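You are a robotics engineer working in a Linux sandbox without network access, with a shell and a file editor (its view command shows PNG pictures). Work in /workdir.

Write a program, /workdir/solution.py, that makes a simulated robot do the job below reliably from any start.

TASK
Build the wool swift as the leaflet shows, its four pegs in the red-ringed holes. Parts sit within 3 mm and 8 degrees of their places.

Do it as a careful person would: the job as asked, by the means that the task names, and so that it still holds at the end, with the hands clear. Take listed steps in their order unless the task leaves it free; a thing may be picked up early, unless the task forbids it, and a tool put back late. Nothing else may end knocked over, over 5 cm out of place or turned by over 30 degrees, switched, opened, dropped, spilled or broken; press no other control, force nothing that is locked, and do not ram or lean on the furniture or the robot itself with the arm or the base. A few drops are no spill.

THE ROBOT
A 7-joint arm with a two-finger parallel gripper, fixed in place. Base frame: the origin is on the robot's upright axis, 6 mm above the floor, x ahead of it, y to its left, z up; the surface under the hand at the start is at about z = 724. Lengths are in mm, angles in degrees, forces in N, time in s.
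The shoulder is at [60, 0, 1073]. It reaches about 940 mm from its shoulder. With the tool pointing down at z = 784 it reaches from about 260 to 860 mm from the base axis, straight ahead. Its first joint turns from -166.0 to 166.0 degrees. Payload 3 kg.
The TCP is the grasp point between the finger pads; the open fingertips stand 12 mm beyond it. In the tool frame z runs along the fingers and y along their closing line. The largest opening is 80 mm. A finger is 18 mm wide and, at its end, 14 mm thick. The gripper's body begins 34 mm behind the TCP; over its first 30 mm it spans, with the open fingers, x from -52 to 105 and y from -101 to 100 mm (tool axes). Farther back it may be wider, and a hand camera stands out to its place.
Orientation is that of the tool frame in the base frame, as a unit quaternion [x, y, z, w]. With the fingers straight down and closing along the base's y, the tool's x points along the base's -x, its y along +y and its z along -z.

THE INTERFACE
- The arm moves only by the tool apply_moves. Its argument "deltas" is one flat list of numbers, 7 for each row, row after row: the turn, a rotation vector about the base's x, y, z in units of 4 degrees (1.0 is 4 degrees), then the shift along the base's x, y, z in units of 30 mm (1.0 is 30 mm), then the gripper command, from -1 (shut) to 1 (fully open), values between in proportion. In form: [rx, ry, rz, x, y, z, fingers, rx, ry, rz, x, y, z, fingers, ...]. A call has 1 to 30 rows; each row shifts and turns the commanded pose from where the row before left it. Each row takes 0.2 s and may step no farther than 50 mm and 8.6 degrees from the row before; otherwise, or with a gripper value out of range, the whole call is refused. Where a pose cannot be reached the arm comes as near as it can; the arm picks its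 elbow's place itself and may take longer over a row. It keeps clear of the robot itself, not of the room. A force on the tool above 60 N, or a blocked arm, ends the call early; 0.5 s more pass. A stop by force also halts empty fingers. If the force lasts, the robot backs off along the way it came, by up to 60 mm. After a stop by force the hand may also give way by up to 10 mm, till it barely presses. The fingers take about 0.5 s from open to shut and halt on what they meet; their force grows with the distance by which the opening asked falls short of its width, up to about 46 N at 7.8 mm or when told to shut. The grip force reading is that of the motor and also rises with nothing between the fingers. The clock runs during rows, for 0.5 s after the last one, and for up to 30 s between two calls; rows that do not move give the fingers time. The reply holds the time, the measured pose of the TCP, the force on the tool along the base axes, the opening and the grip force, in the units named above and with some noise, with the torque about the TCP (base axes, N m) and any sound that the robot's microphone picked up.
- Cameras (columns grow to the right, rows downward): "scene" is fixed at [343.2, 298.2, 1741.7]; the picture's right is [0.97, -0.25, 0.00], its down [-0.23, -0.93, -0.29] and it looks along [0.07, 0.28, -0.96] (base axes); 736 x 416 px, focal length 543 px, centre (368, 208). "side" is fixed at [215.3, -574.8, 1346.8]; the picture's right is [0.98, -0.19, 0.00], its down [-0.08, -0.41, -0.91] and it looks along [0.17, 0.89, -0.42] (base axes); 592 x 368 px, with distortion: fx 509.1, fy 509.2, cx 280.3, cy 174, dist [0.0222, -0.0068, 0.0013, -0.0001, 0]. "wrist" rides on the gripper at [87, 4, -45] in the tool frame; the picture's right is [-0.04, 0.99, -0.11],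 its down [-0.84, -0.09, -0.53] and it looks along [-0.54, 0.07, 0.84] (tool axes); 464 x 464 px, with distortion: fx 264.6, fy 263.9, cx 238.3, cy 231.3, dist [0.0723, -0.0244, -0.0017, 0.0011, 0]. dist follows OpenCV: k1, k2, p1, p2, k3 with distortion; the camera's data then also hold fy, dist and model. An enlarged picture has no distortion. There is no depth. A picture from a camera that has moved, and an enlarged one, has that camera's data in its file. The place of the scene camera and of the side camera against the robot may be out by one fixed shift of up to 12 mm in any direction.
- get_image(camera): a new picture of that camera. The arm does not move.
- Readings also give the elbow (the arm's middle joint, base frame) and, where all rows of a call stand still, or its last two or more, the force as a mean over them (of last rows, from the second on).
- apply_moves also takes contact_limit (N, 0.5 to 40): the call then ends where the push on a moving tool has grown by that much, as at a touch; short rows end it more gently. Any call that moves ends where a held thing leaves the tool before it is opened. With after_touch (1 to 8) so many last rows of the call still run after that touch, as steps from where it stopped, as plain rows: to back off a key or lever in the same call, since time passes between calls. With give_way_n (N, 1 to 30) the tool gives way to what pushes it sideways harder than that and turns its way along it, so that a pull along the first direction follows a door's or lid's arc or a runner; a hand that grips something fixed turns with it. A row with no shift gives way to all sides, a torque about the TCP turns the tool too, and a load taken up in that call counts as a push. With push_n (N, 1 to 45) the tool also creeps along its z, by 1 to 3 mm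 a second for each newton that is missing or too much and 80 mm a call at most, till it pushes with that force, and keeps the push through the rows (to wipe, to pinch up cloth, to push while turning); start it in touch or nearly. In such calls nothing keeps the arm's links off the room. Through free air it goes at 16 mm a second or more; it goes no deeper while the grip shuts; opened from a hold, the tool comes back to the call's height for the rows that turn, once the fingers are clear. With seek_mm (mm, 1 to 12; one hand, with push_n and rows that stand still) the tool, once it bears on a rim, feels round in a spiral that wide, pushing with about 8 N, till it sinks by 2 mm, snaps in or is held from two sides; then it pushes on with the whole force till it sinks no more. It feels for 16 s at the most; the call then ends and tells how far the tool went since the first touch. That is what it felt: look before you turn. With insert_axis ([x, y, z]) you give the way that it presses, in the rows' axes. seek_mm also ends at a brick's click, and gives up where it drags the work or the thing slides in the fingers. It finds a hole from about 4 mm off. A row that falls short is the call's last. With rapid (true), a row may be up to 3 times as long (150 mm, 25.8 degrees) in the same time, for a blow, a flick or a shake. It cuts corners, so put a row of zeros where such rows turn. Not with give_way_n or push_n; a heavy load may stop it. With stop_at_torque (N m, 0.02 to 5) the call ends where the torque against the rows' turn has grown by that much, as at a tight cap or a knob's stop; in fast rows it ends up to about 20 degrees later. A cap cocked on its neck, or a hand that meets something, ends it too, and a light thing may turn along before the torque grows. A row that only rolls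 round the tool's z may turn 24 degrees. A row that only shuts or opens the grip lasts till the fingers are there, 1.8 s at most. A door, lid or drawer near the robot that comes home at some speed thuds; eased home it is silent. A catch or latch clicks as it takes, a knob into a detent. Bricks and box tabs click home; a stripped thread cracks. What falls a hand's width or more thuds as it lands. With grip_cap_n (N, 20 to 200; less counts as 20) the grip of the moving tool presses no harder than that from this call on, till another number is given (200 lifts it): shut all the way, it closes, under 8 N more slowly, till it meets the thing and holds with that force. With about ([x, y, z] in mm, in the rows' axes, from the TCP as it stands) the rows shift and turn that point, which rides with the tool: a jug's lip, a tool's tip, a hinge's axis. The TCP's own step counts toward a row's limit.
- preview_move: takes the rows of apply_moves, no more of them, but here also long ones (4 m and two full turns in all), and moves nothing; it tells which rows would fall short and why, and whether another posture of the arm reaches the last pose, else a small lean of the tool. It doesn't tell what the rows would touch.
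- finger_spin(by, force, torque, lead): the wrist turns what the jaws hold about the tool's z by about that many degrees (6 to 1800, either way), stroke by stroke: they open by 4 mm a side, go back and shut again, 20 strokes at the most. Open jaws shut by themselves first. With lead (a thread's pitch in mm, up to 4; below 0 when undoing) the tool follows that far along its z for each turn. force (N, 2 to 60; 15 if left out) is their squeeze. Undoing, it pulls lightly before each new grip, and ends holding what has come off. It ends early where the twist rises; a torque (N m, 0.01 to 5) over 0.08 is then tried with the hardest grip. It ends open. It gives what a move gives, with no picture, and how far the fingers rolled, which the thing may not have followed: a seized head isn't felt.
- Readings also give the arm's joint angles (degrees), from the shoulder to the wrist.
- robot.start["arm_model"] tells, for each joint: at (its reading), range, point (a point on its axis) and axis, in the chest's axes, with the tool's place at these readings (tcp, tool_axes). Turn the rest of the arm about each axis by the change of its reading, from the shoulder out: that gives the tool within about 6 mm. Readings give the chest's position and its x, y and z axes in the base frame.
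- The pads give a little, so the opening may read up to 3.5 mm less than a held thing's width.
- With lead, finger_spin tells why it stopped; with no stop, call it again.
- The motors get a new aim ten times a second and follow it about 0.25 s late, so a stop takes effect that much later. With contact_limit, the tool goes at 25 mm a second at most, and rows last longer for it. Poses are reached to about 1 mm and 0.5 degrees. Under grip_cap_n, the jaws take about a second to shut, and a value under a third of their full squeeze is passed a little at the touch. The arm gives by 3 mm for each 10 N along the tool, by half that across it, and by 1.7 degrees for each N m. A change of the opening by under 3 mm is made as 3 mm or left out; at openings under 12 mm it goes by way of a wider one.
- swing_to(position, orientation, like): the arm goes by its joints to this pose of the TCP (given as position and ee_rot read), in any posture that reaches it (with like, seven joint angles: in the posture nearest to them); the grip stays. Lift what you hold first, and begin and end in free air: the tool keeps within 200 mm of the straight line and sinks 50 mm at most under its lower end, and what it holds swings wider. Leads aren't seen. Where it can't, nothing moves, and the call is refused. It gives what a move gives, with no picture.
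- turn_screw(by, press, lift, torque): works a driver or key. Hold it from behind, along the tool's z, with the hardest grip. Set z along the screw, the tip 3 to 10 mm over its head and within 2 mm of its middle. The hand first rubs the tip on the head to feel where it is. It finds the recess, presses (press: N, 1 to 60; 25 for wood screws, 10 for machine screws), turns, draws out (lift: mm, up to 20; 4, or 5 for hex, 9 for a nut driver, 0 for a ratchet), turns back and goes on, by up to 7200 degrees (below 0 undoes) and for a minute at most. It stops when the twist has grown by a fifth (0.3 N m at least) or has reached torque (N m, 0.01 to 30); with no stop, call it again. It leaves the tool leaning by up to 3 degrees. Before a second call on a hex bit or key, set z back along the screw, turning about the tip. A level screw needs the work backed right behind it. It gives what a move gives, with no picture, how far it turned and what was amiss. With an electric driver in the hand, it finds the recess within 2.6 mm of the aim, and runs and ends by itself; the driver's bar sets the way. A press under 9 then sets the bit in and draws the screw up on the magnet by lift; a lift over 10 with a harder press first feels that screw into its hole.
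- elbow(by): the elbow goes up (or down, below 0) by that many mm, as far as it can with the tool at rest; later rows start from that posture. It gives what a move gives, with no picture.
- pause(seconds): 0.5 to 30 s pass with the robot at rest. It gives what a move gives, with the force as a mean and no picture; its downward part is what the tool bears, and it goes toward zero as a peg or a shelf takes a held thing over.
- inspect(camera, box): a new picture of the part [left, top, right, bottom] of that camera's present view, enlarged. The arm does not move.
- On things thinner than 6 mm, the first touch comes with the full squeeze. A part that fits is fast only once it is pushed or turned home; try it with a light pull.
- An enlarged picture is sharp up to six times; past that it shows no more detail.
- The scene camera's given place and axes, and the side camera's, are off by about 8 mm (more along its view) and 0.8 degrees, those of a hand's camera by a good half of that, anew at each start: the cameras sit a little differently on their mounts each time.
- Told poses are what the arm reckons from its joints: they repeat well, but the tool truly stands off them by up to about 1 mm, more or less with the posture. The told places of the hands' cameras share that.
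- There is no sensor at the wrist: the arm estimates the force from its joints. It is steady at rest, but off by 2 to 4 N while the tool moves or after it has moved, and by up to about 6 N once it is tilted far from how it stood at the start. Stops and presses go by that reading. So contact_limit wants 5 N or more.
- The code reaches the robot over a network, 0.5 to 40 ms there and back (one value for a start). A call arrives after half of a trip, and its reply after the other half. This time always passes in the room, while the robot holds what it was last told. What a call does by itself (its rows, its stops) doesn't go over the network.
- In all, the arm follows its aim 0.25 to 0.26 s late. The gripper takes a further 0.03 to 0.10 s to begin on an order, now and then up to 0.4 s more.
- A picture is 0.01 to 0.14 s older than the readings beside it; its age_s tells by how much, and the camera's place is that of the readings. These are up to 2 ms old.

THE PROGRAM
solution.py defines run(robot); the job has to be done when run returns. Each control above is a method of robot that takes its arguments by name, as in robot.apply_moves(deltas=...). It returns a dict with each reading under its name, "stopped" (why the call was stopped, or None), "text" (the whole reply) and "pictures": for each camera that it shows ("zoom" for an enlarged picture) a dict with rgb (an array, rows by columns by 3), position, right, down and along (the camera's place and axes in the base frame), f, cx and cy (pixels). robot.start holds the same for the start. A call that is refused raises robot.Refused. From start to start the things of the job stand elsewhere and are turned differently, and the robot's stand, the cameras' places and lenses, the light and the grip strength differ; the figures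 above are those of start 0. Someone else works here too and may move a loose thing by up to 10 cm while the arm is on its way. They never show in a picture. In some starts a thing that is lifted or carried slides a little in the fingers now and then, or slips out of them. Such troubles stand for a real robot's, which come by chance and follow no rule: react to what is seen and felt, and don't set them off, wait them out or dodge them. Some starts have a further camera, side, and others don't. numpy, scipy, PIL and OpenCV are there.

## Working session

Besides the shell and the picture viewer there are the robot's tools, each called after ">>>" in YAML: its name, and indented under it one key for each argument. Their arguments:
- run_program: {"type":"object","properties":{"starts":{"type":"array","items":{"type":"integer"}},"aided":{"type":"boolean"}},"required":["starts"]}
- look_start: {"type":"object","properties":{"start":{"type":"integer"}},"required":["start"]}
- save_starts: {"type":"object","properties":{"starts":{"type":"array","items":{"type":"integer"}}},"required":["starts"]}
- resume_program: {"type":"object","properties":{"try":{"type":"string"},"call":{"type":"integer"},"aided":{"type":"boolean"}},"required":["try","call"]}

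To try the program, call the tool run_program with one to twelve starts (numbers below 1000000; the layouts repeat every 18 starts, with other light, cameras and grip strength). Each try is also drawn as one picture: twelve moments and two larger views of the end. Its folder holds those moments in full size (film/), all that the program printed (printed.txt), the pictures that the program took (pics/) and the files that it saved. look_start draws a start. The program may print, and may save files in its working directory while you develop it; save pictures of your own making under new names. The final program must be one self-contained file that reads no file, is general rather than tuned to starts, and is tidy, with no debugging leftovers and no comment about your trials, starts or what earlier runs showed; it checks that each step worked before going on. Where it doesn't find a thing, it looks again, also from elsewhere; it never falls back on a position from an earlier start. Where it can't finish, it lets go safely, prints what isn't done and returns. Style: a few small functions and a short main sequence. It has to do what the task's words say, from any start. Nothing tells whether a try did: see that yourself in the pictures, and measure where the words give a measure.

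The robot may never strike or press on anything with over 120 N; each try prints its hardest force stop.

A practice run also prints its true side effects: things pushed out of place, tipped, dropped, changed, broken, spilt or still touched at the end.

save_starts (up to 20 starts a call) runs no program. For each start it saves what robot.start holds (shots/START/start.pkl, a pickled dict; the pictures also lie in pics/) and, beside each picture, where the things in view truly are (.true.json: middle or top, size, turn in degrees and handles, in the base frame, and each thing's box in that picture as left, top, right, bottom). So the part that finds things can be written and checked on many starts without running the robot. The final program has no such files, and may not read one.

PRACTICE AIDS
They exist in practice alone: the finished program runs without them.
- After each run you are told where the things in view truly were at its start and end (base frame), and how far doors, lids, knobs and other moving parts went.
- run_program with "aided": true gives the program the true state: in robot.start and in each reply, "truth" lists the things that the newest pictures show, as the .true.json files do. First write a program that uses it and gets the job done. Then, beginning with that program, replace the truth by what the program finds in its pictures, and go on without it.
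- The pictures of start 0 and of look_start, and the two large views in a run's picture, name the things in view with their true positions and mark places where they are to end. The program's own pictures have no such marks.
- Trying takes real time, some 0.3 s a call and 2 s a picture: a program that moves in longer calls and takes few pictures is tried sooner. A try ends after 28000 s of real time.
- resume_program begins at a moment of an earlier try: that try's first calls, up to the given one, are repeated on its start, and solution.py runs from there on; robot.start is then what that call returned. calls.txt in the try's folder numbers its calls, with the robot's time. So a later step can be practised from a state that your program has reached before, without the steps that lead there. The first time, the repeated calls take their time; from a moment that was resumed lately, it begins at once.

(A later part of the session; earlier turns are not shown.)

```bash
cd /workdir && cat src/c_find.py src/d_bench.py
```

```text
# ---------------------------------------------------------------- finding things from above

TABLE_TONE, WOOD_TONE = -0.10, -0.23


def grid(centre, half, cell, z):
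    """Level points round a centre, rows along y and columns along x."""
    marks = np.arange(-half, half + cell / 2, cell)
    x, y = np.meshgrid(centre[0] + marks, centre[1] + marks)
    return np.dstack([x, y, np.full_like(x, z)])


def greenness(views, points):
    """The greenest that each point looks in any view, against the table's own tone; NaN where it is unseen."""
    tone = np.percentile([view.green[::8, ::8] for view in views], 85)
    best = np.full(points.shape[:2], np.nan)
    for view in views:
        best = np.fmax(best, np.where(view.sees(points), sample(view.green, view.project(points)[0]) - tone, np.nan))
    return best


def patches(mask, least):
    """The connected patches of a mask that have at least so many cells, the largest first."""
    labels = ndimage.label(mask)[0]
    areas = np.bincount(labels.ravel())
    return [labels == label for label in np.argsort(-areas) if label and areas[label] >= least]


def filled_hull(mask):
    hull = np.zeros(mask.shape, np.uint8)
    if mask.any():
        cv2.fillConvexPoly(hull, cv2.convexHull(np.argwhere(mask)[:, ::-1].astype(np.int32)), 1)
    return hull > 0


def near_thing(thing, points, margin):
    """Which points lie within a margin of the thing's footprint."""
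    hull = cv2.convexHull(thing.points()[:, :2].astype(np.float32))[:, 0].astype(float)
    inside = np.ones(points.shape[:-1], bool)
    for angle in np.arange(0.0, 360, 45) + thing.pose.yaw:
        axis = bearing(angle)[:2]
        inside &= points[..., :2] @ axis <= (hull @ axis).max() + margin
    return inside


def strip_template(length, width, yaw, cell):
    """Rewards a filled strip and penalises anything close beside it or beyond its ends."""
    local = np.abs(level([0, 0, 0], yaw).inv()(grid([0, 0], cell * int((length / 2 + 40) / cell), cell, 0)))
    along, across = local[..., 0] - length / 2, local[..., 1] - width / 2
    inside = (along < 0) & (across < 0)
    beside = (along < 0) & (across > 8) & (across < 18)
    beyond = (along > 14) & (along < 30) & (across < 0)
    return (inside / inside.sum() - 0.6 * beside / beside.sum() - 0.3 * beyond / beyond.sum()).astype(np.float32)


def find_strips(mask, points, length, width, count):
    """Level poses of the strips of this size that match a mask best, the best first."""
    cell, best, yaws = points[0, 1, 0] - points[0, 0, 0], np.zeros(mask.shape), np.zeros(mask.shape)
    for yaw in np.arange(0.0, 180, 2.5):
        score = cv2.filter2D(mask.astype(np.float32), -1, strip_template(length, width, yaw, cell))
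        best, yaws = np.maximum(best, score), np.where(score > best, yaw, yaws)
    found = []
    while len(found) < count and best.max() > 0.45:
        index = np.unravel_index(best.argmax(), best.shape)
        found.append(level(points[index], yaws[index]))
        local = np.abs(found[-1].inv()(points))
        best[(local[..., 0] < length / 2) & (local[..., 1] < width / 2 + 10)] = 0
    return found


def roundness(view, points, radius):
    """How well a level circle round each point lies on edges of the view."""
    pixels, cell = view.project(points)[0], points[0, 1, 0] - points[0, 0, 0]
    light = cv2.GaussianBlur(sample(view.light, pixels), (0, 0), 0.5 / cell)
    around = cv2.blur(light.mean(2), (9, 9))[..., None]
    down, across = (np.gradient(light @ COLOUR_AXES.T, cell, axis=axis) / around for axis in (0, 1))
    seen, score = view.sees(points), 0
    for c, s, _ in bearing(np.arange(0.0, 180, 15)):
        edge = np.linalg.norm(c * across + s * down, axis=2) - np.linalg.norm(c * down - s * across, axis=2)
        edge = cv2.dilate(seen * np.maximum(edge, 0) / (np.abs(edge) + 0.15), np.ones((3, 3)))
        for side in (-radius / cell, radius / cell):
            score = score + np.roll(edge, (round(side * s), round(side * c)), (0, 1)) / 24
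    return score


def find_circles(views, centre, half, z, radius, count):
    """The middles of the level circles at this height that all the views agree on best."""
    points = grid(centre, half, 0.7, z)
    score = cv2.GaussianBlur(np.mean([roundness(view, points, radius) for view in views], 0), (0, 0), 1)
    found = []
    for _ in range(count):
        found.append(points[np.unravel_index(score.argmax(), score.shape)])
        score[apart(points, found[-1]) < radius] = -1
    return found


# ---------------------------------------------------------------- the bench

def tops_of(things):
    """Points spread over things, to keep clear of."""
    return np.vstack([np.zeros((0, 3)), *(thing.points(thing.shape.points * scale)
                                          for thing in things for scale in (1, [1, 0.33, 1]))])


def gaps(tool, things, tops):
    """For each box of these things that ride on the tool: its gap to the tops when it is lowered into place."""
    frame = level(tool.p, heading(tool.R[:, 1])).inv()
    local = frame(tops[apart(tops, tool.p) < 380])
    corners = frame(np.vstack([thing.corners() for thing in things]))
    low, high = corners.min(1)[:, None], corners.max(1)[:, None] + 9999 * Z
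    return np.maximum(low - local, local - high).max(2).min(1, initial=99)


class Bench:
    """What is known of the table: its height and edge, fixed things, and the loose and the built parts."""

    def __init__(self, hand):
        self.hand, self.z, self.size = hand, 728.0, 0.97
        self.loose, self.built, self.site, self.home = [], [], None, None
        self.calibrated = self.astray = False
        self.fixed = self.edge = self.area = np.zeros((0, 3))

    def parts(self):
        return self.loose + self.built

    def tops(self, things=None):
        return np.vstack([self.fixed, tops_of(self.parts() if things is None else things)])

    def missing(self):
        known = [thing.shape for thing in (*self.parts(), self.hand.held) if thing]
        return list((Counter(PARTS) - Counter(known)).elements())

    def follow(self, old, new):
        """A built part was seen elsewhere; the others have moved with it."""
        change = level(new.pose.p, new.pose.yaw).lifted_to(0) @ level(old.pose.p, old.pose.yaw).lifted_to(0).inv()
        self.built = [thing.at(change @ thing.pose) for thing in self.built]

    def forget(self, old):
        self.loose = [thing for thing in self.loose if thing.tag is not old.tag]

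    def gap(self, poses, tops):
        return min(gaps(pose, self.hand.bulk(pose), tops).min() for pose in poses)

    def stand(self, pose):
        """The nearest pose to this one that is within reach and clear of everything."""
        tops = self.tops()
        for _ in range(80):
            outwards, inwards, _ = self.hand.slack(pose)
            if min(outwards, inwards) < 0:
                pose = pose.moved(np.sign(outwards - inwards) * 8 * bearing(self.hand.azimuth(pose.p)))
            elif self.gap([pose], tops) < 15:
                pose = pose.moved(8 * Z)
            else:
                break
        return pose

    def travel(self, goal):
        """Goes to the goal by the lowest way that clears everything: up, across and down."""
        hand, tops = self.hand, self.tops()
        start, end = hand.pose, goal
        if apart(start.p, end.p) > 12 or np.linalg.norm(rotvec(end.R @ start.R.T)) > 6:
            for z in min(start.p[2], end.p[2]) + np.arange(0.0, 500, 10):
                start, end = (pose.lifted_to(max(z, pose.p[2])) for pose in (hand.pose, goal))
                if self.gap(hand.path(start, end, 12), tops) > 14:
                    break
        for pose in (start, end):
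            if not hand.is_at(pose, 3) and abs(pose.p[2] - goal.p[2]) + apart(pose.p, goal.p) > 3:
                hand.move(pose, 25 if hand.held else 40)
        hand.move(goal, 25 if hand.held else 40)

    def look(self, points, margin=15):
        return self.hand.look(points, margin, self.parts())

    def look_from(self, point, stands):
        """Pictures of a point's surroundings, each by (turn, its place in the tool frame, half width)."""
        views = []
        for spin, place, half in stands:
            pose = downward(point, self.hand.azimuth(point) + spin)
            self.travel(self.stand(pose.stepped([*-np.array(place), 0, 0, 0])))
            views.append(self.hand.look(point, half))
        return views


# ---------------------------------------------------------------- taking stock

CALIBRATION = ((0, (0, 0, 200), 130), (-80, (0, 0, 120), 90), (0, (0, 80, 120), 90), (0, (0, -80, 120), 90),
               (0, (80, 0, 120), 90), (90, (0, 0, 120), 90), (90, (40, 0, 60), 70), (170, (0, 0, 120), 90),
               (170, (60, 0, 120), 90))
ROUND_ABOUT = tuple((spin, (20, 0, 160), 90) for spin in (-60, 0, 60))
ROUND_PARTS = {PEG: (4, 101, 11, 19), SPINDLE: (4, 67, 4, 22), DISC: (0, 19, 21.5, -1)}
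FOUND = 0.55


def survey(bench):
    """Wide pictures from high up, to either side for as long as the table goes on."""
    hand, views = bench.hand, {}
    first = hand.azimuth(hand.pose.p)
    hand.move(bench.stand(hand.pose.lifted_to(max(hand.pose.p[2], bench.z + 330))))
    hand.grip(80)
    for side in (-28, 28):
        for angle in first + side * np.arange(5):
            if angle not in views:
                hand.move(downward(hand.shoulder + 520 * bearing(angle), angle).lifted_to(bench.z + 470))
                views[angle] = hand.look(screens=bench.built)
            ahead = level(hand.shoulder, angle + side).lifted_to(bench.z)(np.outer(np.arange(450, 860, 10), X))
            if np.sum(greenness(list(views.values()), ahead[None]) > TABLE_TONE) < 6:
                break
    return list(views.values())


class Chart:
    """The table from above: which cells belong to it, which are covered, and which look like wood."""

    def __init__(self, bench, views):
        self.points = grid(bench.hand.shoulder, 1100, 4, bench.z + 8)
        green = greenness(views, self.points)
        self.table = filled_hull(np.any(patches(ndimage.binary_opening(green > TABLE_TONE, iterations=3), 2500), 0))
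        inner = ndimage.binary_erosion(self.table, iterations=3)
        self.covered, self.wood = inner & (green < TABLE_TONE), inner & (green < WOOD_TONE)

    def beside(self, things, margin=10):
        return ~np.any([near_thing(thing, self.points, margin) for thing in things] or [self.table & False], 0)

    def blobs(self, things):
        """The covered patches that these things do not account for, as points, the largest first."""
        return [self.points[patch] for patch in patches(self.covered & self.beside(things), 14)]


def leaflet_tops(blob, shoulder):
    """The leaflet stands like a tent: it slopes up and back from its straight front edge."""
    frames = [level(blob[0], heading(blob.mean(0) - shoulder) + angle) for angle in np.arange(-50.0, 50)]
    depths = [frame.inv()(blob)[:, 0] for frame in frames]
    best = np.argmax([np.sum(depth < np.percentile(depth, 0.5) + 10) for depth in depths])
    front = np.percentile(depths[best], 0.5) - 3
    sides = frames[best].inv()(blob[depths[best] < front + 30])[:, 1]
    return frames[best]([(front + back, side, min(1.2 * back, 290)) for back in np.arange(0, 330, 8)
                         for side in np.linspace(sides.min() - 3, sides.max() + 3, 36)])


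def chart_fixed(bench, chart):
    """Notes the table's edge, walls that may stand round it, the leaflet, and whatever else is no known part."""
    shoulder, blobs = bench.hand.shoulder, chart.blobs(bench.parts())
    rim = chart.table & ~ndimage.binary_erosion(chart.table)
    bench.area, bench.edge = chart.points[::5, ::5][chart.table[::5, ::5]], chart.points[rim]
    behind = bench.edge + 40 * unit((bench.edge - shoulder) * [1, 1, 0])
    walls = bench.edge[cKDTree(bench.area).query(behind)[0] > 18]
    height = 115 if {PEG, SPINDLE} & set(bench.missing()) else 18
    bench.fixed = np.vstack([walls[apart(walls, shoulder) > 650][::3] + 600 * Z, *(
        leaflet_tops(blob, shoulder) if len(blob) > 2000 else blob[::3] + height * Z for blob in blobs)])


def feel_table(bench):
    """Finds the table's height by touching a bare spot with the fingertips."""
    hand = bench.hand
    spots = bench.area[np.abs(apart(bench.area, hand.shoulder) - 580) < 80]
    room = cKDTree(np.vstack([bench.tops(), bench.edge, bench.edge - 60 * Z])[:, :2]).query(spots[:, :2])[0]
    tools = [downward(spot, hand.azimuth(spot)).lifted_to(bench.z + 12) for spot in spots[room > min(45, room.max() - 5)]]
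    tool = max(tools, key=lambda tool: min(bench.gap([tool], bench.tops()), 25) - apart(tool.p, hand.pose.p) / 100)
    bench.travel(tool.moved(120 * Z))
    hand.grip(20)
    hand.move(tool.moved(26 * Z))
    for reach, step in ((52, 2.5), (8, 0.6)):
        hand.push(hand.pose.moved(-reach * Z), step, contact_limit=6)
        if not hand.stopped:
            raise Setback("the table was not felt")
        bench.z = hand.pose.p[2] - 12
        hand.move(hand.pose.moved(4 * Z))
    hand.move(tool.moved(60 * Z))
    hand.grip(80)


def calibrate_on(bench, arm):
    """Measures the camera's mounting and the parts' size on one end of an arm."""
    ends = arm.points([[side * 140, 0, arm.shape.height] for side in (-1, 1)])
    views = bench.look_from(min(ends, key=lambda end: abs(apart(end, bench.hand.shoulder) - 540)), CALIBRATION)
    arm = best_fit(views[:1], [replace(arm, shape=shape) for shape in ARMS], [10, 10, 10, 0, 0, 2])
    arm = calibrate(views, arm.at(arm.pose.lifted_to(bench.z)))
    if arm.support < 0.7:
        bench.hand.fix[:] = 0
        raise Setback("the camera could not be measured on an arm")
    bench.size, bench.calibrated = arm.size, True


def rough_laths(bench, chart):
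    """Strips of wood in the chart that may be the missing arms and bars."""
    found = []
    for kind in (ARMS, BARS):
        wood, shape = chart.wood & chart.beside(bench.parts() + found), kind[0]
        count = sum(other in kind for other in bench.missing())
        poses = find_strips(wood, chart.points, shape.length * bench.size, shape.width * bench.size + 3, count)
        found += [Thing(shape, pose.lifted_to(bench.z), bench.size) for pose in poses]
    return found


def find_laths(bench, chart):
    """Looks closely at each strip of wood to see which lath it is and just where it lies."""
    for strip in sorted(rough_laths(bench, chart), key=lambda strip: -bench.hand.azimuth(strip.pose.p)):
        across = wrap(strip.pose.yaw + 90 - bench.hand.azimuth(strip.pose.p), 180)
        views = bench.look_from(strip.top, ((across, (0, 0, 260), 190), (across, (20, 0, 130), 60)))
        kinds = [replace(strip, shape=shape) for shape in LATHS if shape in bench.missing()]
        lath_ = best_fit(views, kinds, [8, 5, 0.5, 0, 0, 2])
        if lath_.support > FOUND:
            bench.loose.append(lath_)


def find_round_parts(bench, chart):
    """Looks from three sides at each patch that is left, for the disc, the spindle and the pegs."""
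    for blob in [blob for blob in chart.blobs(bench.parts()) if len(blob) < 2000][:8]:
        middle = (blob.min(0) + blob.max(0)) / 2
        if not set(bench.missing()) & set(ROUND_PARTS):
            break
        views = bench.look_from(middle + 40 * Z, ROUND_ABOUT)
        for shape, (foot, height, radius, sunk) in ROUND_PARTS.items():
            count = bench.missing().count(shape)
            for top in find_circles(views, middle, 80, bench.z + foot + height * bench.size, radius * bench.size, count and count + 3):
                part = fit(views, Thing(shape, level(top).lifted_to(bench.z + foot), bench.size, sunk), [1.5, 1.5, 0, 0, 0, 0])
                new = all(apart(part.pose.p, other.pose.p) > 15 for other in bench.parts())
                if part.support > FOUND and new and shape in bench.missing():
                    bench.loose.append(part)


def take_stock(bench):
    """Surveys the table and finds the parts whose places are not known."""
    views = survey(bench)
    if not bench.calibrated:
        chart = Chart(bench, views)
        strips = rough_laths(bench, chart)
        arms = [strip for strip in strips if strip.shape in ARMS]
        if not arms:
            raise Setback("no arm is in sight")
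        bench.loose = strips
        try:
            chart_fixed(bench, chart)
            feel_table(bench)
            calibrate_on(bench, min(arms, key=lambda arm: apart(arm.pose.p, bench.hand.shoulder)))
        finally:
            bench.loose = []
    chart = Chart(bench, views)
    bench.loose = [thing for thing in bench.loose if chart.covered[near_thing(thing, chart.points, 0)].mean() > 0.7]
    chart_fixed(bench, chart)
    find_laths(bench, chart)
    chart_fixed(bench, chart)
    find_round_parts(bench, chart)
    chart_fixed(bench, chart)
```

```bash
cd /workdir && cat src/e_plan.py src/f_work.py
```

```text
# ---------------------------------------------------------------- planning

IMPOSSIBLE = 100
GRIP_DEPTH = {DISC: -3, SPINDLE: 9, PEG: 8}


def holds(thing):
    """The ways to hold a part, as tool poses in its own frame, each with a price."""
    if thing.shape in LATHS:
        return [(downward([offset, 0, 15 + lean / 15], 0).stepped([0, 0, 0, 0, lean, 0]), (offset - 42) / 100 + lean / 60)
                for offset in (42, 56, 70) for lean in (0, 15)]
    return [(downward([0, 0, thing.shape.height * thing.size - GRIP_DEPTH[thing.shape]], 0), 0)]


def opening_for(thing):
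    return round(thing.shape.width * thing.size + 13)


def worry(margins):
    return np.sum(np.exp(-np.clip(margins, -20, None) / 6) + IMPOSSIBLE * (margins < 1))


def easiest(hand, thing, hold, hand_tops, thing_tops=None):
    """The easiest tool pose that holds the thing this way, by its symmetry, and the worry that it gives."""
    options, fingers = [], gripper(opening_for(thing))
    for spin in np.arange(0.0, 360, 180 if thing.shape in LATHS else 15):
        tool = thing.pose @ level([0, 0, 0], spin) @ hold
        margins = [hand.slack(tool) + 5, gaps(tool, [Thing(fingers, tool, 1.0)], hand_tops)]
        if thing_tops is not None and thing.shape in LATHS:
            margins.append(gaps(tool, [thing], thing_tops))
        options.append((worry(np.concatenate(margins)) + abs(hand.twist(tool)[0] - 20) / 2000, tool))
    return min(options, key=lambda option: option[0])


def plan_grasp(bench, thing, loose, built, goal):
    """The worry and the grasp with which a loose part gets to its goal most easily."""
    rest = [other for other in loose if other is not thing]
    options, tops, loose_tops = [], bench.tops(rest + built), bench.tops(rest)
    for hold, price in holds(thing):
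        taking, tool = easiest(bench.hand, thing, hold, tops)
        options.append((price + taking + easiest(bench.hand, goal, hold, tops, loose_tops)[0], tool))
    return min(options, key=lambda option: option[0])


def plan_step(bench, loose, built, goal):
    """The worry, the loose part and the grasp that serve this goal best."""
    options = [(*plan_grasp(bench, thing, loose, built, goal), thing) for thing in loose if thing.shape is goal.shape]
    cost, tool, thing = min(options, key=lambda option: option[0])
    return cost, thing, tool


def swift_at(site, size):
    """All parts in their places, in the order of the leaflet."""
    places = [(0, 0, 0), (0, 0, 90), (0, 3, 0), (0, 20, 0), (0, 40, 0), (0, 40, 90)]
    places += [(PEG_HOLES[1], 58 - TENON, yaw) for yaw in (0, 180, 90, 270)]
    return [Thing(shape, site @ level([0, 0, z * size], yaw) @ level([out * size, 0, 0]), size)
            for shape, (out, z, yaw) in zip(PARTS, places)]


def site_worry(bench, site, limit):
    """Goes through the whole job in thought; gives up once the worry passes the limit."""
    loose, built, total = list(bench.loose), [], 0.0
    for goal in swift_at(site, bench.size):
        if goal.shape is BASE_BAR and any(thing.pose is site for thing in loose):
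            cost, thing = 0, next(thing for thing in loose if thing.pose is site)
        else:
            cost, thing, _ = plan_step(bench, loose, built, goal)
        if goal.shape in BARS:
            cost += worry(cKDTree(bench.edge[:, :2]).query(goal.points()[:, :2])[0].min(keepdims=True))
        loose.remove(thing)
        built.append(goal)
        total += cost
        if total > limit:
            break
    return total


def roomy_sites(bench, count):
    """Places and turns on the table where the bars and arms have most room, well spread out."""
    area = bench.area[np.abs(apart(bench.area, bench.hand.shoulder) - 570) < 130]
    points, yaws = np.repeat(area, 18, 0), np.tile(np.arange(0.0, 180, 10), len(area))
    room = np.full(len(points), 60.0)
    for k, (half, yaw, above) in enumerate(((135, 0, 0), (135, 90, 0), (195, 0, 32), (195, 90, 32))):
        gone = (BASE_BAR,) if k == 0 else (*BARS, SPINDLE) if above else BARS
        tops = np.vstack([bench.tops([thing for thing in bench.loose if thing.shape not in gone]), bench.edge])
        line = points[:, None] + np.linspace(-half, half, 13)[:, None] * bearing(yaws + yaw)[:, None]
        room = np.minimum(room, cKDTree(tops[tops[:, 2] > bench.z + above - 1, :2]).query(line[..., :2])[0].min(1) - 22)
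    room -= np.abs(apart(points, bench.hand.shoulder) - 560) / 10
    sites = []
    for _ in range(count):
        best = room.argmax()
        sites.append(level(points[best], yaws[best]).lifted_to(bench.z))
        room[(apart(points, points[best]) < 35) & (np.abs(wrap(yaws - yaws[best], 180)) < 25)] = -np.inf
    return sites


def choose_site(bench):
    """Where to build: on the base bar as it lies if there is room round it, or else in the easiest place."""
    site = next(thing.pose for thing in bench.loose if thing.shape is BASE_BAR)
    least = site_worry(bench, site, np.inf) - 0.5
    for other in roomy_sites(bench, 40):
        cost = site_worry(bench, other, least)
        if cost < least:
            site, least = other, cost
    return site


# ---------------------------------------------------------------- taking parts

SEEN = 0.45


def sight(bench, thing, tool):
    """Looks at a loose part from above its grasp and notes just where it is."""
    bench.travel(bench.stand(tool.moved((110 if thing.shape in LATHS else 60) * Z)))
    bench.hand.grip(80)
    view = bench.look(thing.points(), 25)
    seen = fit([view], thing, [3, 3, 0.2, 0, 0, 1 if thing.shape in LATHS else 0])
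    bench.forget(thing)
    if seen.support < SEEN:
        raise Setback(f"the {thing.shape.name} is not where it was")
    bench.loose.append(seen)
    return seen


def regard_held(hand):
    """Sees how the part lies in the fingers: about as it did, unless it has clearly slid."""
    points = hand.pose(hand.held.points())
    view = hand.look(points[apart(points, hand.pose(35 * X)) < 70])
    fingers, thing = view.screens
    seen = fit([view], thing, [2, 0.5, 1.5, 0.3, 1, 0.3] if thing.shape in LATHS else [1.5, 0.5, 1.5, 0.3, 0.3, 0])
    if seen.support < 0.8:
        slid = fit([view], thing, [6, 0.5, 6, 0.5, 6, 0.5 if thing.shape in LATHS else 0])
        seen = slid if slid.support > seen.support + 0.08 else seen
    if seen.support < SEEN:
        raise Setback(f"the {thing.shape.name} cannot be made out in the fingers")
    hand.held = seen.at(fingers.pose.inv() @ seen.pose)


def take(bench, goal):
    """Picks up the part that is to go to the goal."""
    hand = bench.hand
    thing = sight(bench, *plan_step(bench, bench.loose, bench.built, goal)[1:])
    cost, tool = plan_grasp(bench, thing, bench.loose, bench.built, goal)
    if cost >= IMPOSSIBLE:
        bench.forget(thing)
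        raise Setback(f"there is no room to take and fit the {thing.shape.name}")
    hand.grip(opening_for(thing))
    bench.travel(tool.lifted_to(thing.top[2] + 18))
    bench.forget(thing)
    hand.move(tool, 4, contact_limit=10)
    hand.grip(0)
    if abs(hand.width + 1 - thing.shape.width * thing.size) > 3:
        hand.grip(opening_for(thing))
        hand.move(tool.moved(40 * Z), 10)
        raise Setback(f"the fingers missed the {thing.shape.name}")
    pose = thing.pose if thing.shape in LATHS else level(thing.pose.p, hand.pose.yaw)
    inside = hand.pose.inv() @ pose
    hand.held, bench.home = replace(thing, pose=inside.moved(-inside.p[1] * Y), sunk=-1.0), thing
    hand.move(tool.moved(30 * Z), 6, contact_limit=20)
    regard_held(hand)


# ---------------------------------------------------------------- fitting parts

ENTRY = {BASE_BAR: 2, CROSS_BAR: 20, SPINDLE: 17, DISC: 51, LOWER_ARM: 31, UPPER_ARM: 31, PEG: TENON}
BEARERS = (None, 0, 1, 2, 2, 4, 4, 4, 5, 5)


def ringed_hole(views, arm, side):
    """The middle of the red-ringed hole at one end of an arm, as a distance along it."""
    def greenness_round(at):
        ring = arm.points(circle(9, arm.shape.height, side * at))
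        tones = [sample(view.green, view.project(ring[None])[0])[0][view.sees(ring, 3, arm.tag)] for view in views]
        return np.concatenate([*tones, [0.0]]).mean()
    return side * min(PEG_HOLES, key=greenness_round)


def refit(bench, views, index):
    """Finds a built part again in new pictures."""
    thing = bench.built[index]
    seen = fit(views, thing, [3, 3, 0.3, 0.2, 0.2, 1.5] if thing.shape in LATHS else [3, 3, 0, 0, 0, 0])
    if seen.support < SEEN:
        bench.astray = True
        raise Setback(f"the {thing.shape.name} is not where it was put")
    bench.follow(thing, seen)
    return seen


def seat(bench, views, index):
    """Where the part of this step belongs, by the pictures of the parts that bear it."""
    shape = PARTS[index]
    if shape in (DISC, LOWER_ARM):
        refit(bench, views, 1)
    bearer = refit(bench, views, BEARERS[index])
    goal = swift_at(bench.built[0].pose, bench.size)[index]
    if shape is PEG:
        side = np.sign(bearer.pose.inv()(goal.pose.p)[0])
        return goal.at(bearer.pose @ level(bench.size * np.array([ringed_hole(views, bearer, side), 0, 18 - TENON])))
    return goal.at(level(bearer.pose.p, goal.pose.yaw).lifted_to(goal.pose.p[2]))


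def from_both_sides(bench, tool, point, half):
    views = []
    for side in (-65, 65):
        bench.travel(bench.stand(tool.stepped([-20, side, 0, 0, 0, 0])))
        views.append(bench.look(point, half))
    return views


def tool_for(bench, goal):
    """The tool pose that puts the held part at the goal."""
    return easiest(bench.hand, goal, bench.hand.held.pose.inv(), bench.tops(), bench.tops(bench.loose))[1]


def lower(bench, goal, entry):
    """Lowers the held part straight down to the goal and lets go; `entry` is how far it has to go in."""
    hand = bench.hand
    bench.travel(bench.stand(tool_for(bench, goal).moved((entry + 16) * Z)))
    regard_held(hand)
    tool = tool_for(bench, goal)
    hand.move(tool.moved((entry + 4) * Z), 10)
    hand.push(tool.moved(-(0 if goal.shape is PEG else 1.5) * Z), 2, contact_limit=7)
    if hand.pose.p[2] > tool.p[2] + 2.5:
        hand.move(hand.pose.lifted_to(tool.p[2] + entry + 16), 5)
        raise Setback(f"the {goal.shape.name} did not go in")
    placed, hand.held = hand.held.at(level(goal.pose.p, (hand.pose @ hand.held.pose).yaw)), None
    hand.grip(opening_for(goal))
    hand.move(hand.pose.moved(40 * Z), 8)
    return placed


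def misfit(seen, goal):
    """How far a part is from its place, in mm or in half degrees."""
    turned_by = abs(wrap(seen.pose.yaw - goal.pose.yaw, 180)) if seen.shape in LATHS else 0
    return max(np.linalg.norm(seen.pose.p - goal.pose.p), seen.pose.tilt / 2, turned_by / 2)


def check_part(bench, views, index):
    """Sees whether a built part sits in its place; if not, it counts as loose again, with all that came later."""
    goal = seat(bench, views, index) if index else bench.built[0]
    thing = bench.built[index]
    seen = fit(views, thing, [2, 2, 2, 1.5, 1.5, 1.5 if thing.shape in LATHS else 0])
    if seen.support < SEEN or (index and misfit(seen, goal) > 2.5):
        bench.built = bench.built[:index]
        bench.loose += [seen] if seen.support >= SEEN else []
        raise Setback(f"the {thing.shape.name} does not sit in its place")
    print("      misfit", round(misfit(seen, goal), 2))
    if not index:
        bench.follow(thing, seen)


def fit_in(bench, goal):
    """Looks at the held part's seat, lowers the part into it, and looks whether it sits right."""
    index, entry = len(bench.built), ENTRY[goal.shape] * bench.size
    if index:
        tool = tool_for(bench, goal).moved((entry + 16) * Z)
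        goal = seat(bench, from_both_sides(bench, tool, goal.pose(entry * Z / 2), 55), index)
    bench.built.append(lower(bench, goal, entry))
    bench.hand.grip(80)
    check_part(bench, from_both_sides(bench, bench.hand.pose.moved(40 * Z), (goal.top + goal.pose.p) / 2, 80), index)


def find_swift(bench):
    """Looks for what is built so far from high up, after it was not where it had been."""
    key = bench.built[4 if len(bench.built) > 4 else 0]
    views = bench.look_from(key.top, [(spin, (0, side, 280), 350) for spin, side in ((-40, 90), (40, -90))])
    points = grid(key.pose.p, 400, 4, key.top[2] - 8)
    strips = find_strips(greenness(views, points) < WOOD_TONE, points, key.shape.length * key.size, key.shape.width * key.size + 3, 5)
    guesses = [key.at(level(strip.p, key.pose.yaw + wrap(strip.yaw - key.pose.yaw, 180)).lifted_to(key.pose.p[2]))
               for strip in strips if apart(strip.p, key.pose.p) < 130]
    seen = best_fit(views, [key, *guesses], [8, 5, 0, 0, 0, 2])
    if seen.support < SEEN:
        raise Setback("what was built is not to be found")
    bench.follow(key, seen)
    bench.astray = False


def add_part(bench):
    """Does the next step of the leaflet."""
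    if bench.astray:
        find_swift(bench)
    if bench.missing():
        take_stock(bench)
    if bench.missing():
        raise Setback("not found: " + ", ".join(shape.name for shape in bench.missing()))
    if not bench.built and not bench.hand.held:
        bench.site = choose_site(bench)
        bench.built = [thing for thing in bench.loose if thing.pose is bench.site]
        bench.loose = [thing for thing in bench.loose if thing.pose is not bench.site]
    goal = swift_at(bench.built[0].pose if bench.built else bench.site, bench.size)[len(bench.built)]
    if not bench.hand.held:
        take(bench, goal)
    fit_in(bench, goal)
```

```bash
cd /workdir && cat dev.py vf.py sm.sh build.sh dbg.py mont.py; ls runs; ls runs/014_start5
```

```text
"""dev wrapper: records all calls and replies; draws fits"""
import sys,pickle,os,time,traceback,numpy as np
sys.path.insert(0,'/workdir')
import sol
from dbg import *
np.set_printoptions(precision=2,suppress=True,linewidth=200)
KNOWN={'time_s','position','ee_rot','force','ft_torque','width','gripper_force','joint angles','elbow','chest position','chest axes',"joints allow a turn about the tool's z of",'truth','mean force'}
KEEP=[]
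class Rec:
    def __init__(s,robot):
        s.r=robot; s.start=robot.start; s.Refused=robot.Refused; s.n=0; s.truth=robot.start.get('truth'); s.cmd=np.array(robot.start['position'])
    def __getattr__(s,name):
        def call(**k):
            a=getattr(s.r,name)(**k); s.n+=1
            if a.get('truth'): s.truth=a['truth']
            if name=='apply_moves':
                s.cmd=s.cmd+np.reshape(k['deltas'],(-1,7))[:,3:6].sum(0)*30
                if a['stopped']: s.cmd=np.array(a['position'])
            if name not in('inspect','get_image'):
                o={x:y for x,y in k.items() if x!='deltas'}; a_st=(a['stopped'] or '')[:70]
                print(f"      [{s.n}] t={a.get('time_s')} {name[:5]} {o or ''} n={len(k.get('deltas',[]))//7} p={a.get('position')} e={np.round(a['position']-s.cmd,1)} F={a.get('force')} w={a.get('width')} j={np.round(a.get('joint angles',[])).astype(int).tolist()}",('STOP '+a_st) if a_st else '', [l[:200] for l in a['text'].split('\n') if l.split(':')[0] not in KNOWN and not (a_st and l.startswith(a_st))] or '')
            return a
        return call
def desc(t): return f"{t.shape.name} p={t.pose.p} yaw={t.pose.yaw:.1f} tilt={t.pose.tilt:.1f} sup={t.support:.2f}"
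def slim(v):
    return dict(rgb=v.rgb,position=v.told.p,right=v.told.R[:,0],down=v.told.R[:,1],along=v.told.R[:,2],f=v.f,cx=v.centre[0]+.5,cy=v.centre[1]+.5,fix=v.fix.copy(),screens=[pack(t) for t in v.screens],n=v.n)
def pack(t):
    KEEP.append(t.tag)
    return (t.shape.name if t.shape in sol.PARTS else t.shape.solids,t.pose.p,t.pose.R,t.size,t.sunk,t.support,id(t.tag))
def unpack(d):
    sh=next(s for s in sol.PARTS if s.name==d[0]) if isinstance(d[0],str) else sol.Shape('gripper',d[0])
    return sol.Thing(sh,sol.Pose(d[1],d[2]),*d[3:6],TAGS.setdefault(d[6],object()) if len(d)>6 else object())
def fat(d,fix=None):
    v=sol.View(d,d['fix'] if fix is None else fix,[unpack(t) for t in d['screens']]); v.n=d['n']; return v
def state(b):
    d=dict(b.__dict__); h=d.pop('hand'); d['loose']=[pack(t) for t in b.loose]; d['built']=[pack(t) for t in b.built]; d['home']=b.home and pack(b.home); d['site']=b.site and (b.site.p,b.site.R)
    d['_hand']=(h.fix.copy(),h.opening,h.held and pack(h.held)); return d
def restore(b,d):
    d=dict(d); fix,op,held=d.pop('_hand'); b.__dict__.update(d); b.loose=[unpack(t) for t in d['loose']]; b.built=[unpack(t) for t in d['built']]
    b.home=d.get('home') and unpack(d['home']); b.site=d.get('site') and sol.Pose(*d['site'])
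    b.hand.fix[:]=fix; b.hand.opening=op; b.hand.held=held and unpack(held)
TAGS={}
LOG=dict(views={},fits=[],states=[])
def instrument(rec):
    look0=sol.Hand.look
    def look(self,*a,**k):
        v=look0(self,*a,**k); v.n=rec.n; LOG['views'][v.n]=slim(v); return v
    sol.Hand.look=look
    fit0=sol.fit
    def fit(views,thing,spread):
        r=fit0(views,thing,spread); who=sys._getframe(1).f_code.co_name
        if who in('<genexpr>','best_fit'): who=sys._getframe(3).f_code.co_name if who=='<genexpr>' and sys._getframe(2).f_code.co_name=='best_fit' else who
        if who!='calibrate' and sys._getframe(2).f_code.co_name!='calibrate':
            LOG['fits'].append((who,[v.n for v in views],[[pack(t) for t in v.screens] for v in views],pack(thing),list(spread),pack(r)))
            ch=thing.pose.inv()@r.pose
            print(f"   fit#{len(LOG['fits'])-1} {who} {[v.n for v in views]} {desc(r)} d={ch.p} {sol.rotvec(ch.R)}")
        return r
    sol.fit=fit
    co0=sol.calibrate
    def calibrate(views,thing):
        r=co0(views,thing); print('   CAL',desc(r),'size',round(r.size,4),'fix',views[0].fix); return r
    sol.calibrate=calibrate
def save(): pickle.dump(LOG,open('log.pkl','wb'))

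def drive(robot,resume=None,steps=10,tries=6):
    rec=Rec(robot); instrument(rec)
    if resume:
        import glob
        L=pickle.load(open(glob.glob(f'/workdir/runs/{resume[0]}*/log.pkl')[0],'rb')); rec.n=resume[1]
        rec.start={**L['start'],**{k:v for k,v in robot.start.items() if k!='pictures'}}
    LOG['start']={k:v for k,v in rec.start.items() if k!='truth'} if not resume else L['start']
    if resume:
        now=rec.start; rec.start=L['start']; hand=sol.Hand(rec); hand.note(now); hand.aim=hand.pose
    else: hand=sol.Hand(rec)
    b=sol.Bench(hand)
    if resume: restore(b,dict(L['states'])[resume[1]])
    cs=sol.choose_site
    def choose_site(bench):
        LOG['states'].append((rec.n,state(b))); t0=time.time(); r=cs(bench); print('SITE',r.p,r.yaw,sol.site_worry(bench,r,np.inf),time.time()-t0)
        plan_picture(sol,b,sol.swift_at(r,b.size)).save('plan.png'); return r
    sol.choose_site=choose_site
    while len(b.built)<steps and tries:
        print(f'== call {rec.n}: step {len(b.built)} {sol.PARTS[len(b.built)].name}'); LOG['states'].append((rec.n,state(b)))
        try: sol.add_part(b)
        except sol.Setback as e: print('SETBACK',e); tries-=1
        except Exception: traceback.print_exc(file=sys.stdout); break
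        if 0: print('   truth',[(t['name'][6:],t['centre'],t['yaw'],t['tilt']) for t in rec.truth])
    LOG['states'].append((rec.n,state(b))); save(); print('END built',len(b.built),'cpu',time.process_time())
# usage: vf.py RUN cols fitindex...   -> /tmp/s.png
import sys,glob; from dev import *
def load(run): return pickle.load(open(glob.glob(f'runs/{run}*/log.pkl')[0],'rb'))
def getfit(L,i):
    who,ns,scr,t0,spread,r=L['fits'][i]; vs=[]
    for n,sc in zip(ns,scr):
        v=fat(L['views'][n]); v.screens=[unpack(t) for t in sc]; vs.append(v)
    return who,vs,unpack(t0),spread,unpack(r)
if __name__=='__main__':
    L=load(sys.argv[1]); ims=[];lab=[]
    for i in sys.argv[3:]:
        if i[0]=='v': ims.append(Image.fromarray(L['views'][int(i[1:])]['rgb'])); lab.append(i); continue
        who,vs,t0,spread,r=getfit(L,int(i))
        for v in vs: ims.append(overlay(sol,v,[r])); lab.append(f"#{i} {who} v{v.n} {r.shape.name} {r.support:.2f}")
    sheet(ims,int(sys.argv[2]),'/tmp/s.png',lab)
#!/bin/bash
# summary of runs: sm.sh 014
for d in /workdir/runs/$1*; do echo "## $(basename $d): $(grep -c . $d/calls.txt) calls; $(grep 'CAL' $d/printed.txt | sed 's/.*sup=/sup=/' | tr '\n' ' ') $(grep SITE $d/printed.txt | cut -c1-70| tr '\n' ' ')"; echo "   misfit: $(grep misfit $d/printed.txt | awk '{printf "%s ",$2}')"; grep -E 'SETBACK|Error|Traceback|END' $d/printed.txt | cut -c1-150 | uniq -c | sed 's/^ */   /'; done
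#!/bin/bash
cd /workdir; cat src/[a-z]_*.py > sol.py; python3 -c "import sol"
import numpy as np,cv2,pickle
from PIL import Image
from mont import sheet
def overlay(S,view,things,k=1):
    im=cv2.resize(view.rgb,None,fx=k,fy=k,interpolation=cv2.INTER_CUBIC).copy()
    for t in things:
        l,n,r=S.model_edges(view,t)
        for p,rr in zip(view.project(t.points(l))[0],r):
            q=np.rint((p+.5)*k-.5).astype(int); cv2.circle(im,(int(q[0]),int(q[1])),1,(0,255,255) if rr else (255,120,255),-1)
    return Image.fromarray(im)
def plan_picture(S,bench,extra=(),k=0.4):
    W=int(1500*k); im=np.full((W,W,3),255,np.uint8)
    px=lambda p:np.rint(np.c_[(p[:,0]+400)*k,(1150-p[:,1]-(0 if bench.area[:,1].mean()>250 else 400))*k]).astype(np.int32)
    for q in px(bench.edge): cv2.circle(im,tuple(map(int,q)),0,(0,160,0),-1)
    for q,z in zip(px(bench.fixed),bench.fixed[:,2]-bench.z): cv2.circle(im,tuple(map(int,q)),1,(int(min(255,z)),0,int(max(0,255-z))),-1)
    for ts,c in ((bench.parts(),(120,70,0)),(extra,(255,0,255))):
        for t in ts:
            for so in t.shape.solids: cv2.polylines(im,[cv2.convexHull(px(t.points(so)))],True,c,1)
            if t.shape in S.LATHS: cv2.putText(im,t.shape.name[0],tuple(map(int,px(t.points([[100,0,0]]))[0])),0,.5,c,1)
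    for r in (10,780): cv2.circle(im,tuple(map(int,px(np.array([[60,0,0.]]))[0])),int(r*k),(150,150,150),1)
    return Image.fromarray(im)
import pickle,sys,numpy as np
from PIL import Image,ImageDraw
def sheet(ims,cols,out,labels=None):
    w=max(i.size[0] for i in ims);h=max(i.size[1] for i in ims)
    rows=(len(ims)+cols-1)//cols
    S=Image.new('RGB',(w*cols,h*rows))
    for k,i in enumerate(ims):
        S.paste(i,((k%cols)*w,(k//cols)*h))
        if labels: ImageDraw.Draw(S).text(((k%cols)*w+4,(k//cols)*h+4),str(labels[k]),fill=(255,255,0))
    S.save(out)
if __name__=='__main__':
    D=[pickle.load(open(f'shots/{s}/start.pkl','rb')) for s in range(18)]
    for s,d in enumerate(D): print(s,d['position'],d['joint angles'],{k:(p['rgb'].shape,np.round(p['position']),round(p['f'])) for k,p in d['pictures'].items()})
    for j in range(3):
        sheet([Image.fromarray(d['pictures']['scene']['rgb']) for d in D[j*6:j*6+6]],2,f'/tmp/sc{j}.png',list(range(j*6,j*6+6)))
002_start0
004_start4
005_start14
005_start4
005_start5
006_start0
006_start4
006_start5
006_start7
007_start6
007_start7
008_start0
008_start5
009_start0
009_start14
010_start0
011_start0
012_start0
013_start0
014_start14
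014_start4
014_start5
014_start7
calls.txt
film
film.png
log.pkl
pics
plan.png
printed.txt
solution.py
```

```bash
cd /workdir && grep -n -A200 "step 1 cross" runs/014_start5/printed.txt | cut -c1-260 | sed 's/ j=\[[^]]*\]//' | head -150
```

```text
106:== call 93: step 1 cross bar
107-      [94] t=172.3 apply  n=28 p=[661.5, 373.6, 861.4] e=[0.9 0.3 1.1] F=[0.5, 1.0, -0.3] w=80.0  
108-   fit#43 sight [95] cross bar p=[716.44 364.94 735.4 ] yaw=171.4 tilt=0.0 sup=0.99 d=[-0.23  0.1   0.03] [0.   0.   0.01]
109-      [96] t=173.5 apply  n=2 p=[661.6, 373.4, 861.4] e=[1.  0.1 1.1] F=[0.5, 1.0, -0.3] w=56.0  
110-      [97] t=174.9 apply  n=4 p=[661.7, 373.1, 773.1] e=[ 1.1 -0.   0.8] F=[0.0, 0.9, 1.9] w=56.0  
111-      [98] t=176.8 apply {'contact_limit': 10} n=7 p=[661.6, 373.7, 750.9] e=[1.2 0.5 1.1] F=[0.3, 0.6, 0.5] w=56.0  
112-      [99] t=177.9 apply  n=2 p=[661.6, 373.6, 751.0] e=[1.2 0.4 1.2] F=[0.5, 0.9, 0.2] w=42.2  
113-      [100] t=179.9 apply {'contact_limit': 20} n=6 p=[662.0, 373.4, 781.2] e=[1.8 0.3 1.6] F=[-1.1, 0.2, -1.0] w=42.2  
114-   fit#44 regard_held [101] cross bar p=[717.09 364.88 765.79] yaw=171.3 tilt=0.2 sup=0.98 d=[-0.53 -0.03  0.18] [-0.03  0.01 -0.06]
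115-      [102] t=180.9 apply  n=2 p=[662.5, 373.2, 791.3] e=[1.7 0.1 1.1] F=[-0.1, -1.3, -1.2] w=42.2  
116-      [103] t=184.9 apply  n=17 p=[775.9, -7.6, 791.0] e=[2.1 0.  0.9] F=[1.0, -1.3, -2.2] w=42.2  
117-      [104] t=185.8 apply  n=2 p=[776.1, -7.3, 787.2] e=[2.5 0.2 1.6] F=[-1.1, -0.9, -1.1] w=42.2  
118-      [106] t=187.8 apply  n=7 p=[663.0, 57.4, 787.3] e=[ 2.3 -0.1  1.6] F=[0.3, 1.5, 0.9] w=42.2  
119-   fit#45 refit [105, 107] base bar p=[680.88 -40.59 735.73] yaw=-29.7 tilt=0.0 sup=0.90 d=[-0.02  0.11 -0.27] [ 0.   -0.01  0.34]
120-      [108] t=189.2 apply  n=4 p=[709.3, 6.9, 786.1] e=[ 2.7 -1.1  0.7] F=[0.0, -0.7, 0.9] w=42.2  
121-   fit#46 regard_held [109] cross bar p=[681.67 -40.87 767.92] yaw=60.3 tilt=2.3 sup=0.97 d=[ 0.41 -0.03 -2.68] [ 0.02 -2.11 -0.01]
122-      [110] t=190.5 apply  n=3 p=[708.7, 8.5, 774.9] e=[ 2.3 -0.1  0.6] F=[-0.1, 0.7, -0.6] w=42.2  
123-      [111] t=193.8 apply {'contact_limit': 7} n=14 p=[709.2, 8.2, 751.6] e=[ 2.8 -0.4  2. ] F=[0.4, 0.8, 2.2] w=42.2  
124-      [112] t=194.9 apply  n=2 p=[709.2, 8.4, 750.7] e=[ 2.8 -0.2  1.1] F=[0.1, -0.2, 0.3] w=56.3  
125-      [113] t=196.7 apply  n=6 p=[709.1, 8.5, 790.9] e=[ 2.4 -0.2  1.5] F=[0.0, 0.5, 0.9] w=56.3  
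126-      [114] t=197.8 apply  n=2 p=[709.1, 8.5, 790.8] e=[ 2.4 -0.2  1.4] F=[0.1, 0.4, 0.9] w=80.0  
127-      [115] t=199.0 apply  n=3 p=[775.5, -6.1, 829.7] e=[2.5 0.  1.1] F=[-1.0, 0.7, -0.2] w=80.0  
128-      [117] t=200.6 apply  n=5 p=[662.5, 58.0, 829.8] e=[ 2.4 -0.3  1. ] F=[0.4, 0.2, 1.1] w=80.0  
129-   fit#47 refit [116, 118] base bar p=[681.12 -40.18 735.86] yaw=-29.7 tilt=0.0 sup=1.00 d=[ 0.    0.48 -0.14] [-0.01  0.04 -0.01]
130-   fit#48 check_part [116, 118] cross bar p=[680.93 -40.25 735.74] yaw=60.4 tilt=0.2 sup=0.98 d=[-0.15  0.13 -0.26] [ 0.15 -0.01  0.08]
131-      misfit 0.33
132-== call 118: step 2 spindle
133-      [119] t=203.7 apply  n=12 p=[567.4, -340.6, 856.4] e=[ 2.1 -1.2  0.9] F=[-0.5, -0.5, 0.9] w=80.0  
134-   fit#49 sight [120] spindle p=[ 567.28 -339.73  740.  ] yaw=0.0 tilt=0.0 sup=0.81 d=[-0.43 -0.1  -0.  ] [0. 0. 0.]
135-      [121] t=205.2 apply  n=2 p=[567.7, -340.5, 856.6] e=[ 2.4 -1.1  1.1] F=[-0.5, -0.5, 0.7] w=21.4  
136-      [122] t=206.1 apply  n=2 p=[567.7, -340.0, 823.0] e=[ 2.7 -0.8  0.4] F=[1.1, -1.0, 1.6] w=21.4  
137-      [123] t=208.3 apply {'contact_limit': 10} n=8 p=[567.5, -339.7, 796.9] e=[ 2.7 -0.6  1. ] F=[-0.4, 0.8, 0.9] w=21.4  
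138-      [124] t=209.4 apply  n=2 p=[567.5, -339.8, 796.9] e=[ 2.7 -0.7  1. ] F=[-0.4, 0.7, 0.8] w=7.7  
139-      [125] t=211.3 apply {'contact_limit': 20} n=6 p=[568.0, -340.0, 827.0] e=[ 3.3 -0.9  1.2] F=[-0.4, -0.1, -0.5] w=7.7  
140-   fit#50 regard_held [126] spindle p=[ 568.45 -339.89  769.63] yaw=-179.9 tilt=0.0 sup=0.85 d=[-0.53  0.03 -0.24] [-0.04  0.01 -0.  ]
141-      [127] t=212.4 apply  n=2 p=[567.7, -340.1, 836.9] e=[ 2.5 -0.8  0.9] F=[0.5, -0.1, -0.2] w=7.7  
142-      [128] t=215.6 apply  n=13 p=[717.2, -97.8, 837.0] e=[ 2.6 -1.   0.9] F=[-0.5, -0.9, -0.9] w=7.7  
143-      [129] t=216.5 apply  n=2 p=[717.1, -97.7, 828.9] e=[ 2.5 -0.9  1.4] F=[-0.9, 0.2, 1.1] w=7.7  
144-      [131] t=218.5 apply  n=7 p=[682.5, 28.3, 828.0] e=[ 2.2 -0.4  0.7] F=[0.0, 0.4, 0.2] w=7.7  
145-   fit#51 refit [130, 132] cross bar p=[680.84 -40.17 735.85] yaw=60.3 tilt=0.1 sup=0.96 d=[-0.14  0.25 -0.15] [0.05 0.04 0.04]
146-      [133] t=220.0 apply  n=4 p=[680.2, -40.4, 828.8] e=[ 2.1 -0.9  1.3] F=[0.0, -0.3, 0.3] w=6.1  
147-   fit#52 regard_held [134] spindle p=[681.12 -40.22 772.88] yaw=-164.8 tilt=0.2 sup=0.33 d=[-0.4  -0.04  1.  ] [ 0.02 -0.02  0.  ]
148-   fit#53 regard_held [134] spindle p=[671.33 -42.45 777.39] yaw=-164.8 tilt=0.8 sup=0.29 d=[ 9.62 -0.45  5.54] [ 0.18 -0.95  0.  ]
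149-SETBACK the spindle cannot be made out in the fingers
150-== call 134: step 2 spindle
151-      [135] t=221.5 apply  n=4 p=[717.1, -97.4, 828.5] e=[ 2.4 -0.6  1.1] F=[-0.3, 1.8, -0.2] w=6.1  
152-      [137] t=223.5 apply  n=7 p=[682.8, 28.1, 828.7] e=[ 2.5 -0.4  1.4] F=[0.6, -0.1, 0.6] w=6.1  
153-   fit#54 refit [136, 138] cross bar p=[680.85 -40.22 736.16] yaw=60.3 tilt=0.0 sup=0.87 d=[-0.04 -0.04  0.16] [ 0.02 -0.01 -0.02]
154-      [139] t=224.9 apply  n=4 p=[681.2, -40.9, 829.7] e=[ 3.1 -1.3  2.4] F=[-0.2, 1.6, 3.1] w=6.1  
155-   fit#55 regard_held [140] spindle p=[681.49 -40.03 773.36] yaw=-164.4 tilt=0.0 sup=0.27 d=[-0.23 -0.5   1.04] [ 0.08 -0.01  0.  ]
156-   fit#56 regard_held [140] spindle p=[683.6  -39.17 775.63] yaw=-164.4 tilt=4.6 sup=0.31 d=[-2.48 -0.76  3.31] [ 0.33  4.56 -0.01]
157-SETBACK the spindle cannot be made out in the fingers
158-== call 140: step 2 spindle
159-      [141] t=226.4 apply  n=4 p=[716.8, -97.7, 828.2] e=[ 2.4 -0.9  1.4] F=[-0.6, -0.9, 2.7] w=6.1  
160-      [143] t=228.4 apply  n=7 p=[682.5, 28.2, 829.2] e=[ 2.4 -0.4  2.4] F=[1.2, -2.0, 3.1] w=6.1  
161-   fit#57 refit [142, 144] cross bar p=[684.21 -40.18 736.02] yaw=60.8 tilt=0.0 sup=0.23 d=[ 1.71 -2.9   0.02] [0.   0.01 0.54]
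162-SETBACK the cross bar is not where it was put
163-== call 144: step 2 spindle
164-      [145] t=231.5 apply  n=12 p=[619.3, -105.3, 1035.3] e=[ 3.2 -0.7  1.8] F=[-1.3, -0.6, 1.0] w=6.1  
165-      [147] t=234.5 apply  n=12 p=[628.5, 32.1, 1035.0] e=[ 3.6 -0.9  1.5] F=[-1.6, 1.3, 0.3] w=6.1  
166-   fit#58 find_swift [146, 148] base bar p=[683.18 -28.01 736.  ] yaw=-32.2 tilt=0.0 sup=0.25 d=[-4.02 11.77  0.  ] [ 0.    0.   -2.57]
167-   fit#59 find_swift [146, 148] base bar p=[683.33  30.05 736.  ] yaw=-32.6 tilt=0.0 sup=0.39 d=[-0.36 -2.28  0.  ] [ 0.    0.   -0.11]
168-   fit#60 find_swift [146, 148] base bar p=[669.53   3.71 736.  ] yaw=57.5 tilt=0.0 sup=0.21 d=[ 5.83 -1.83  0.  ] [ 0.    0.   -0.02]
169-SETBACK what was built is not to be found
170-== call 148: step 2 spindle
171-      [149] t=237.8 apply  n=12 p=[619.0, -105.6, 1035.8] e=[ 3.4 -1.1  2.2] F=[0.7, -0.7, -0.9] w=6.1  
172-      [151] t=240.8 apply  n=12 p=[627.8, 32.7, 1035.3] e=[ 3.4 -0.5  1.8] F=[-0.7, 0.2, 0.6] w=6.1  
173-   fit#61 find_swift [150, 152] base bar p=[682.43 -26.08 736.  ] yaw=-31.4 tilt=0.0 sup=0.14 d=[-5.62 13.07  0.  ] [ 0.    0.   -1.76]
174-   fit#62 find_swift [150, 152] base bar p=[682.88  29.73 736.  ] yaw=-32.7 tilt=0.0 sup=0.30 d=[-0.57 -2.79  0.  ] [ 0.    0.   -0.18]
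175-   fit#63 find_swift [150, 152] base bar p=[669.11   4.17 736.  ] yaw=57.5 tilt=0.0 sup=0.18 d=[ 2.63 -3.38  0.  ] [0.   0.   0.03]
176-SETBACK what was built is not to be found
177-== call 152: step 2 spindle
178-      [153] t=244.1 apply  n=12 p=[619.5, -105.8, 1035.4] e=[ 4.1 -1.3  1.9] F=[0.3, 0.9, 0.9] w=6.1  
179-      [155] t=247.1 apply  n=12 p=[628.1, 32.1, 1035.1] e=[ 4.  -1.2  1.7] F=[-0.3, -1.0, -0.2] w=6.1  
180-   fit#64 find_swift [154, 156] base bar p=[681.17 -24.56 736.  ] yaw=-30.4 tilt=0.0 sup=0.32 d=[-7.47 13.77  0.  ] [ 0.    0.   -0.79]
181-   fit#65 find_swift [154, 156] base bar p=[683.1   29.66 736.  ] yaw=-32.7 tilt=0.0 sup=0.29 d=[-0.34 -2.73  0.  ] [ 0.    0.   -0.23]
182-   fit#66 find_swift [154, 156] base bar p=[667.31   0.95 736.  ] yaw=57.6 tilt=0.0 sup=0.16 d=[ 2.32 -1.44  0.  ] [0.   0.   0.07]
183-SETBACK what was built is not to be found
184-END built 2 cpu 52.301374191
```

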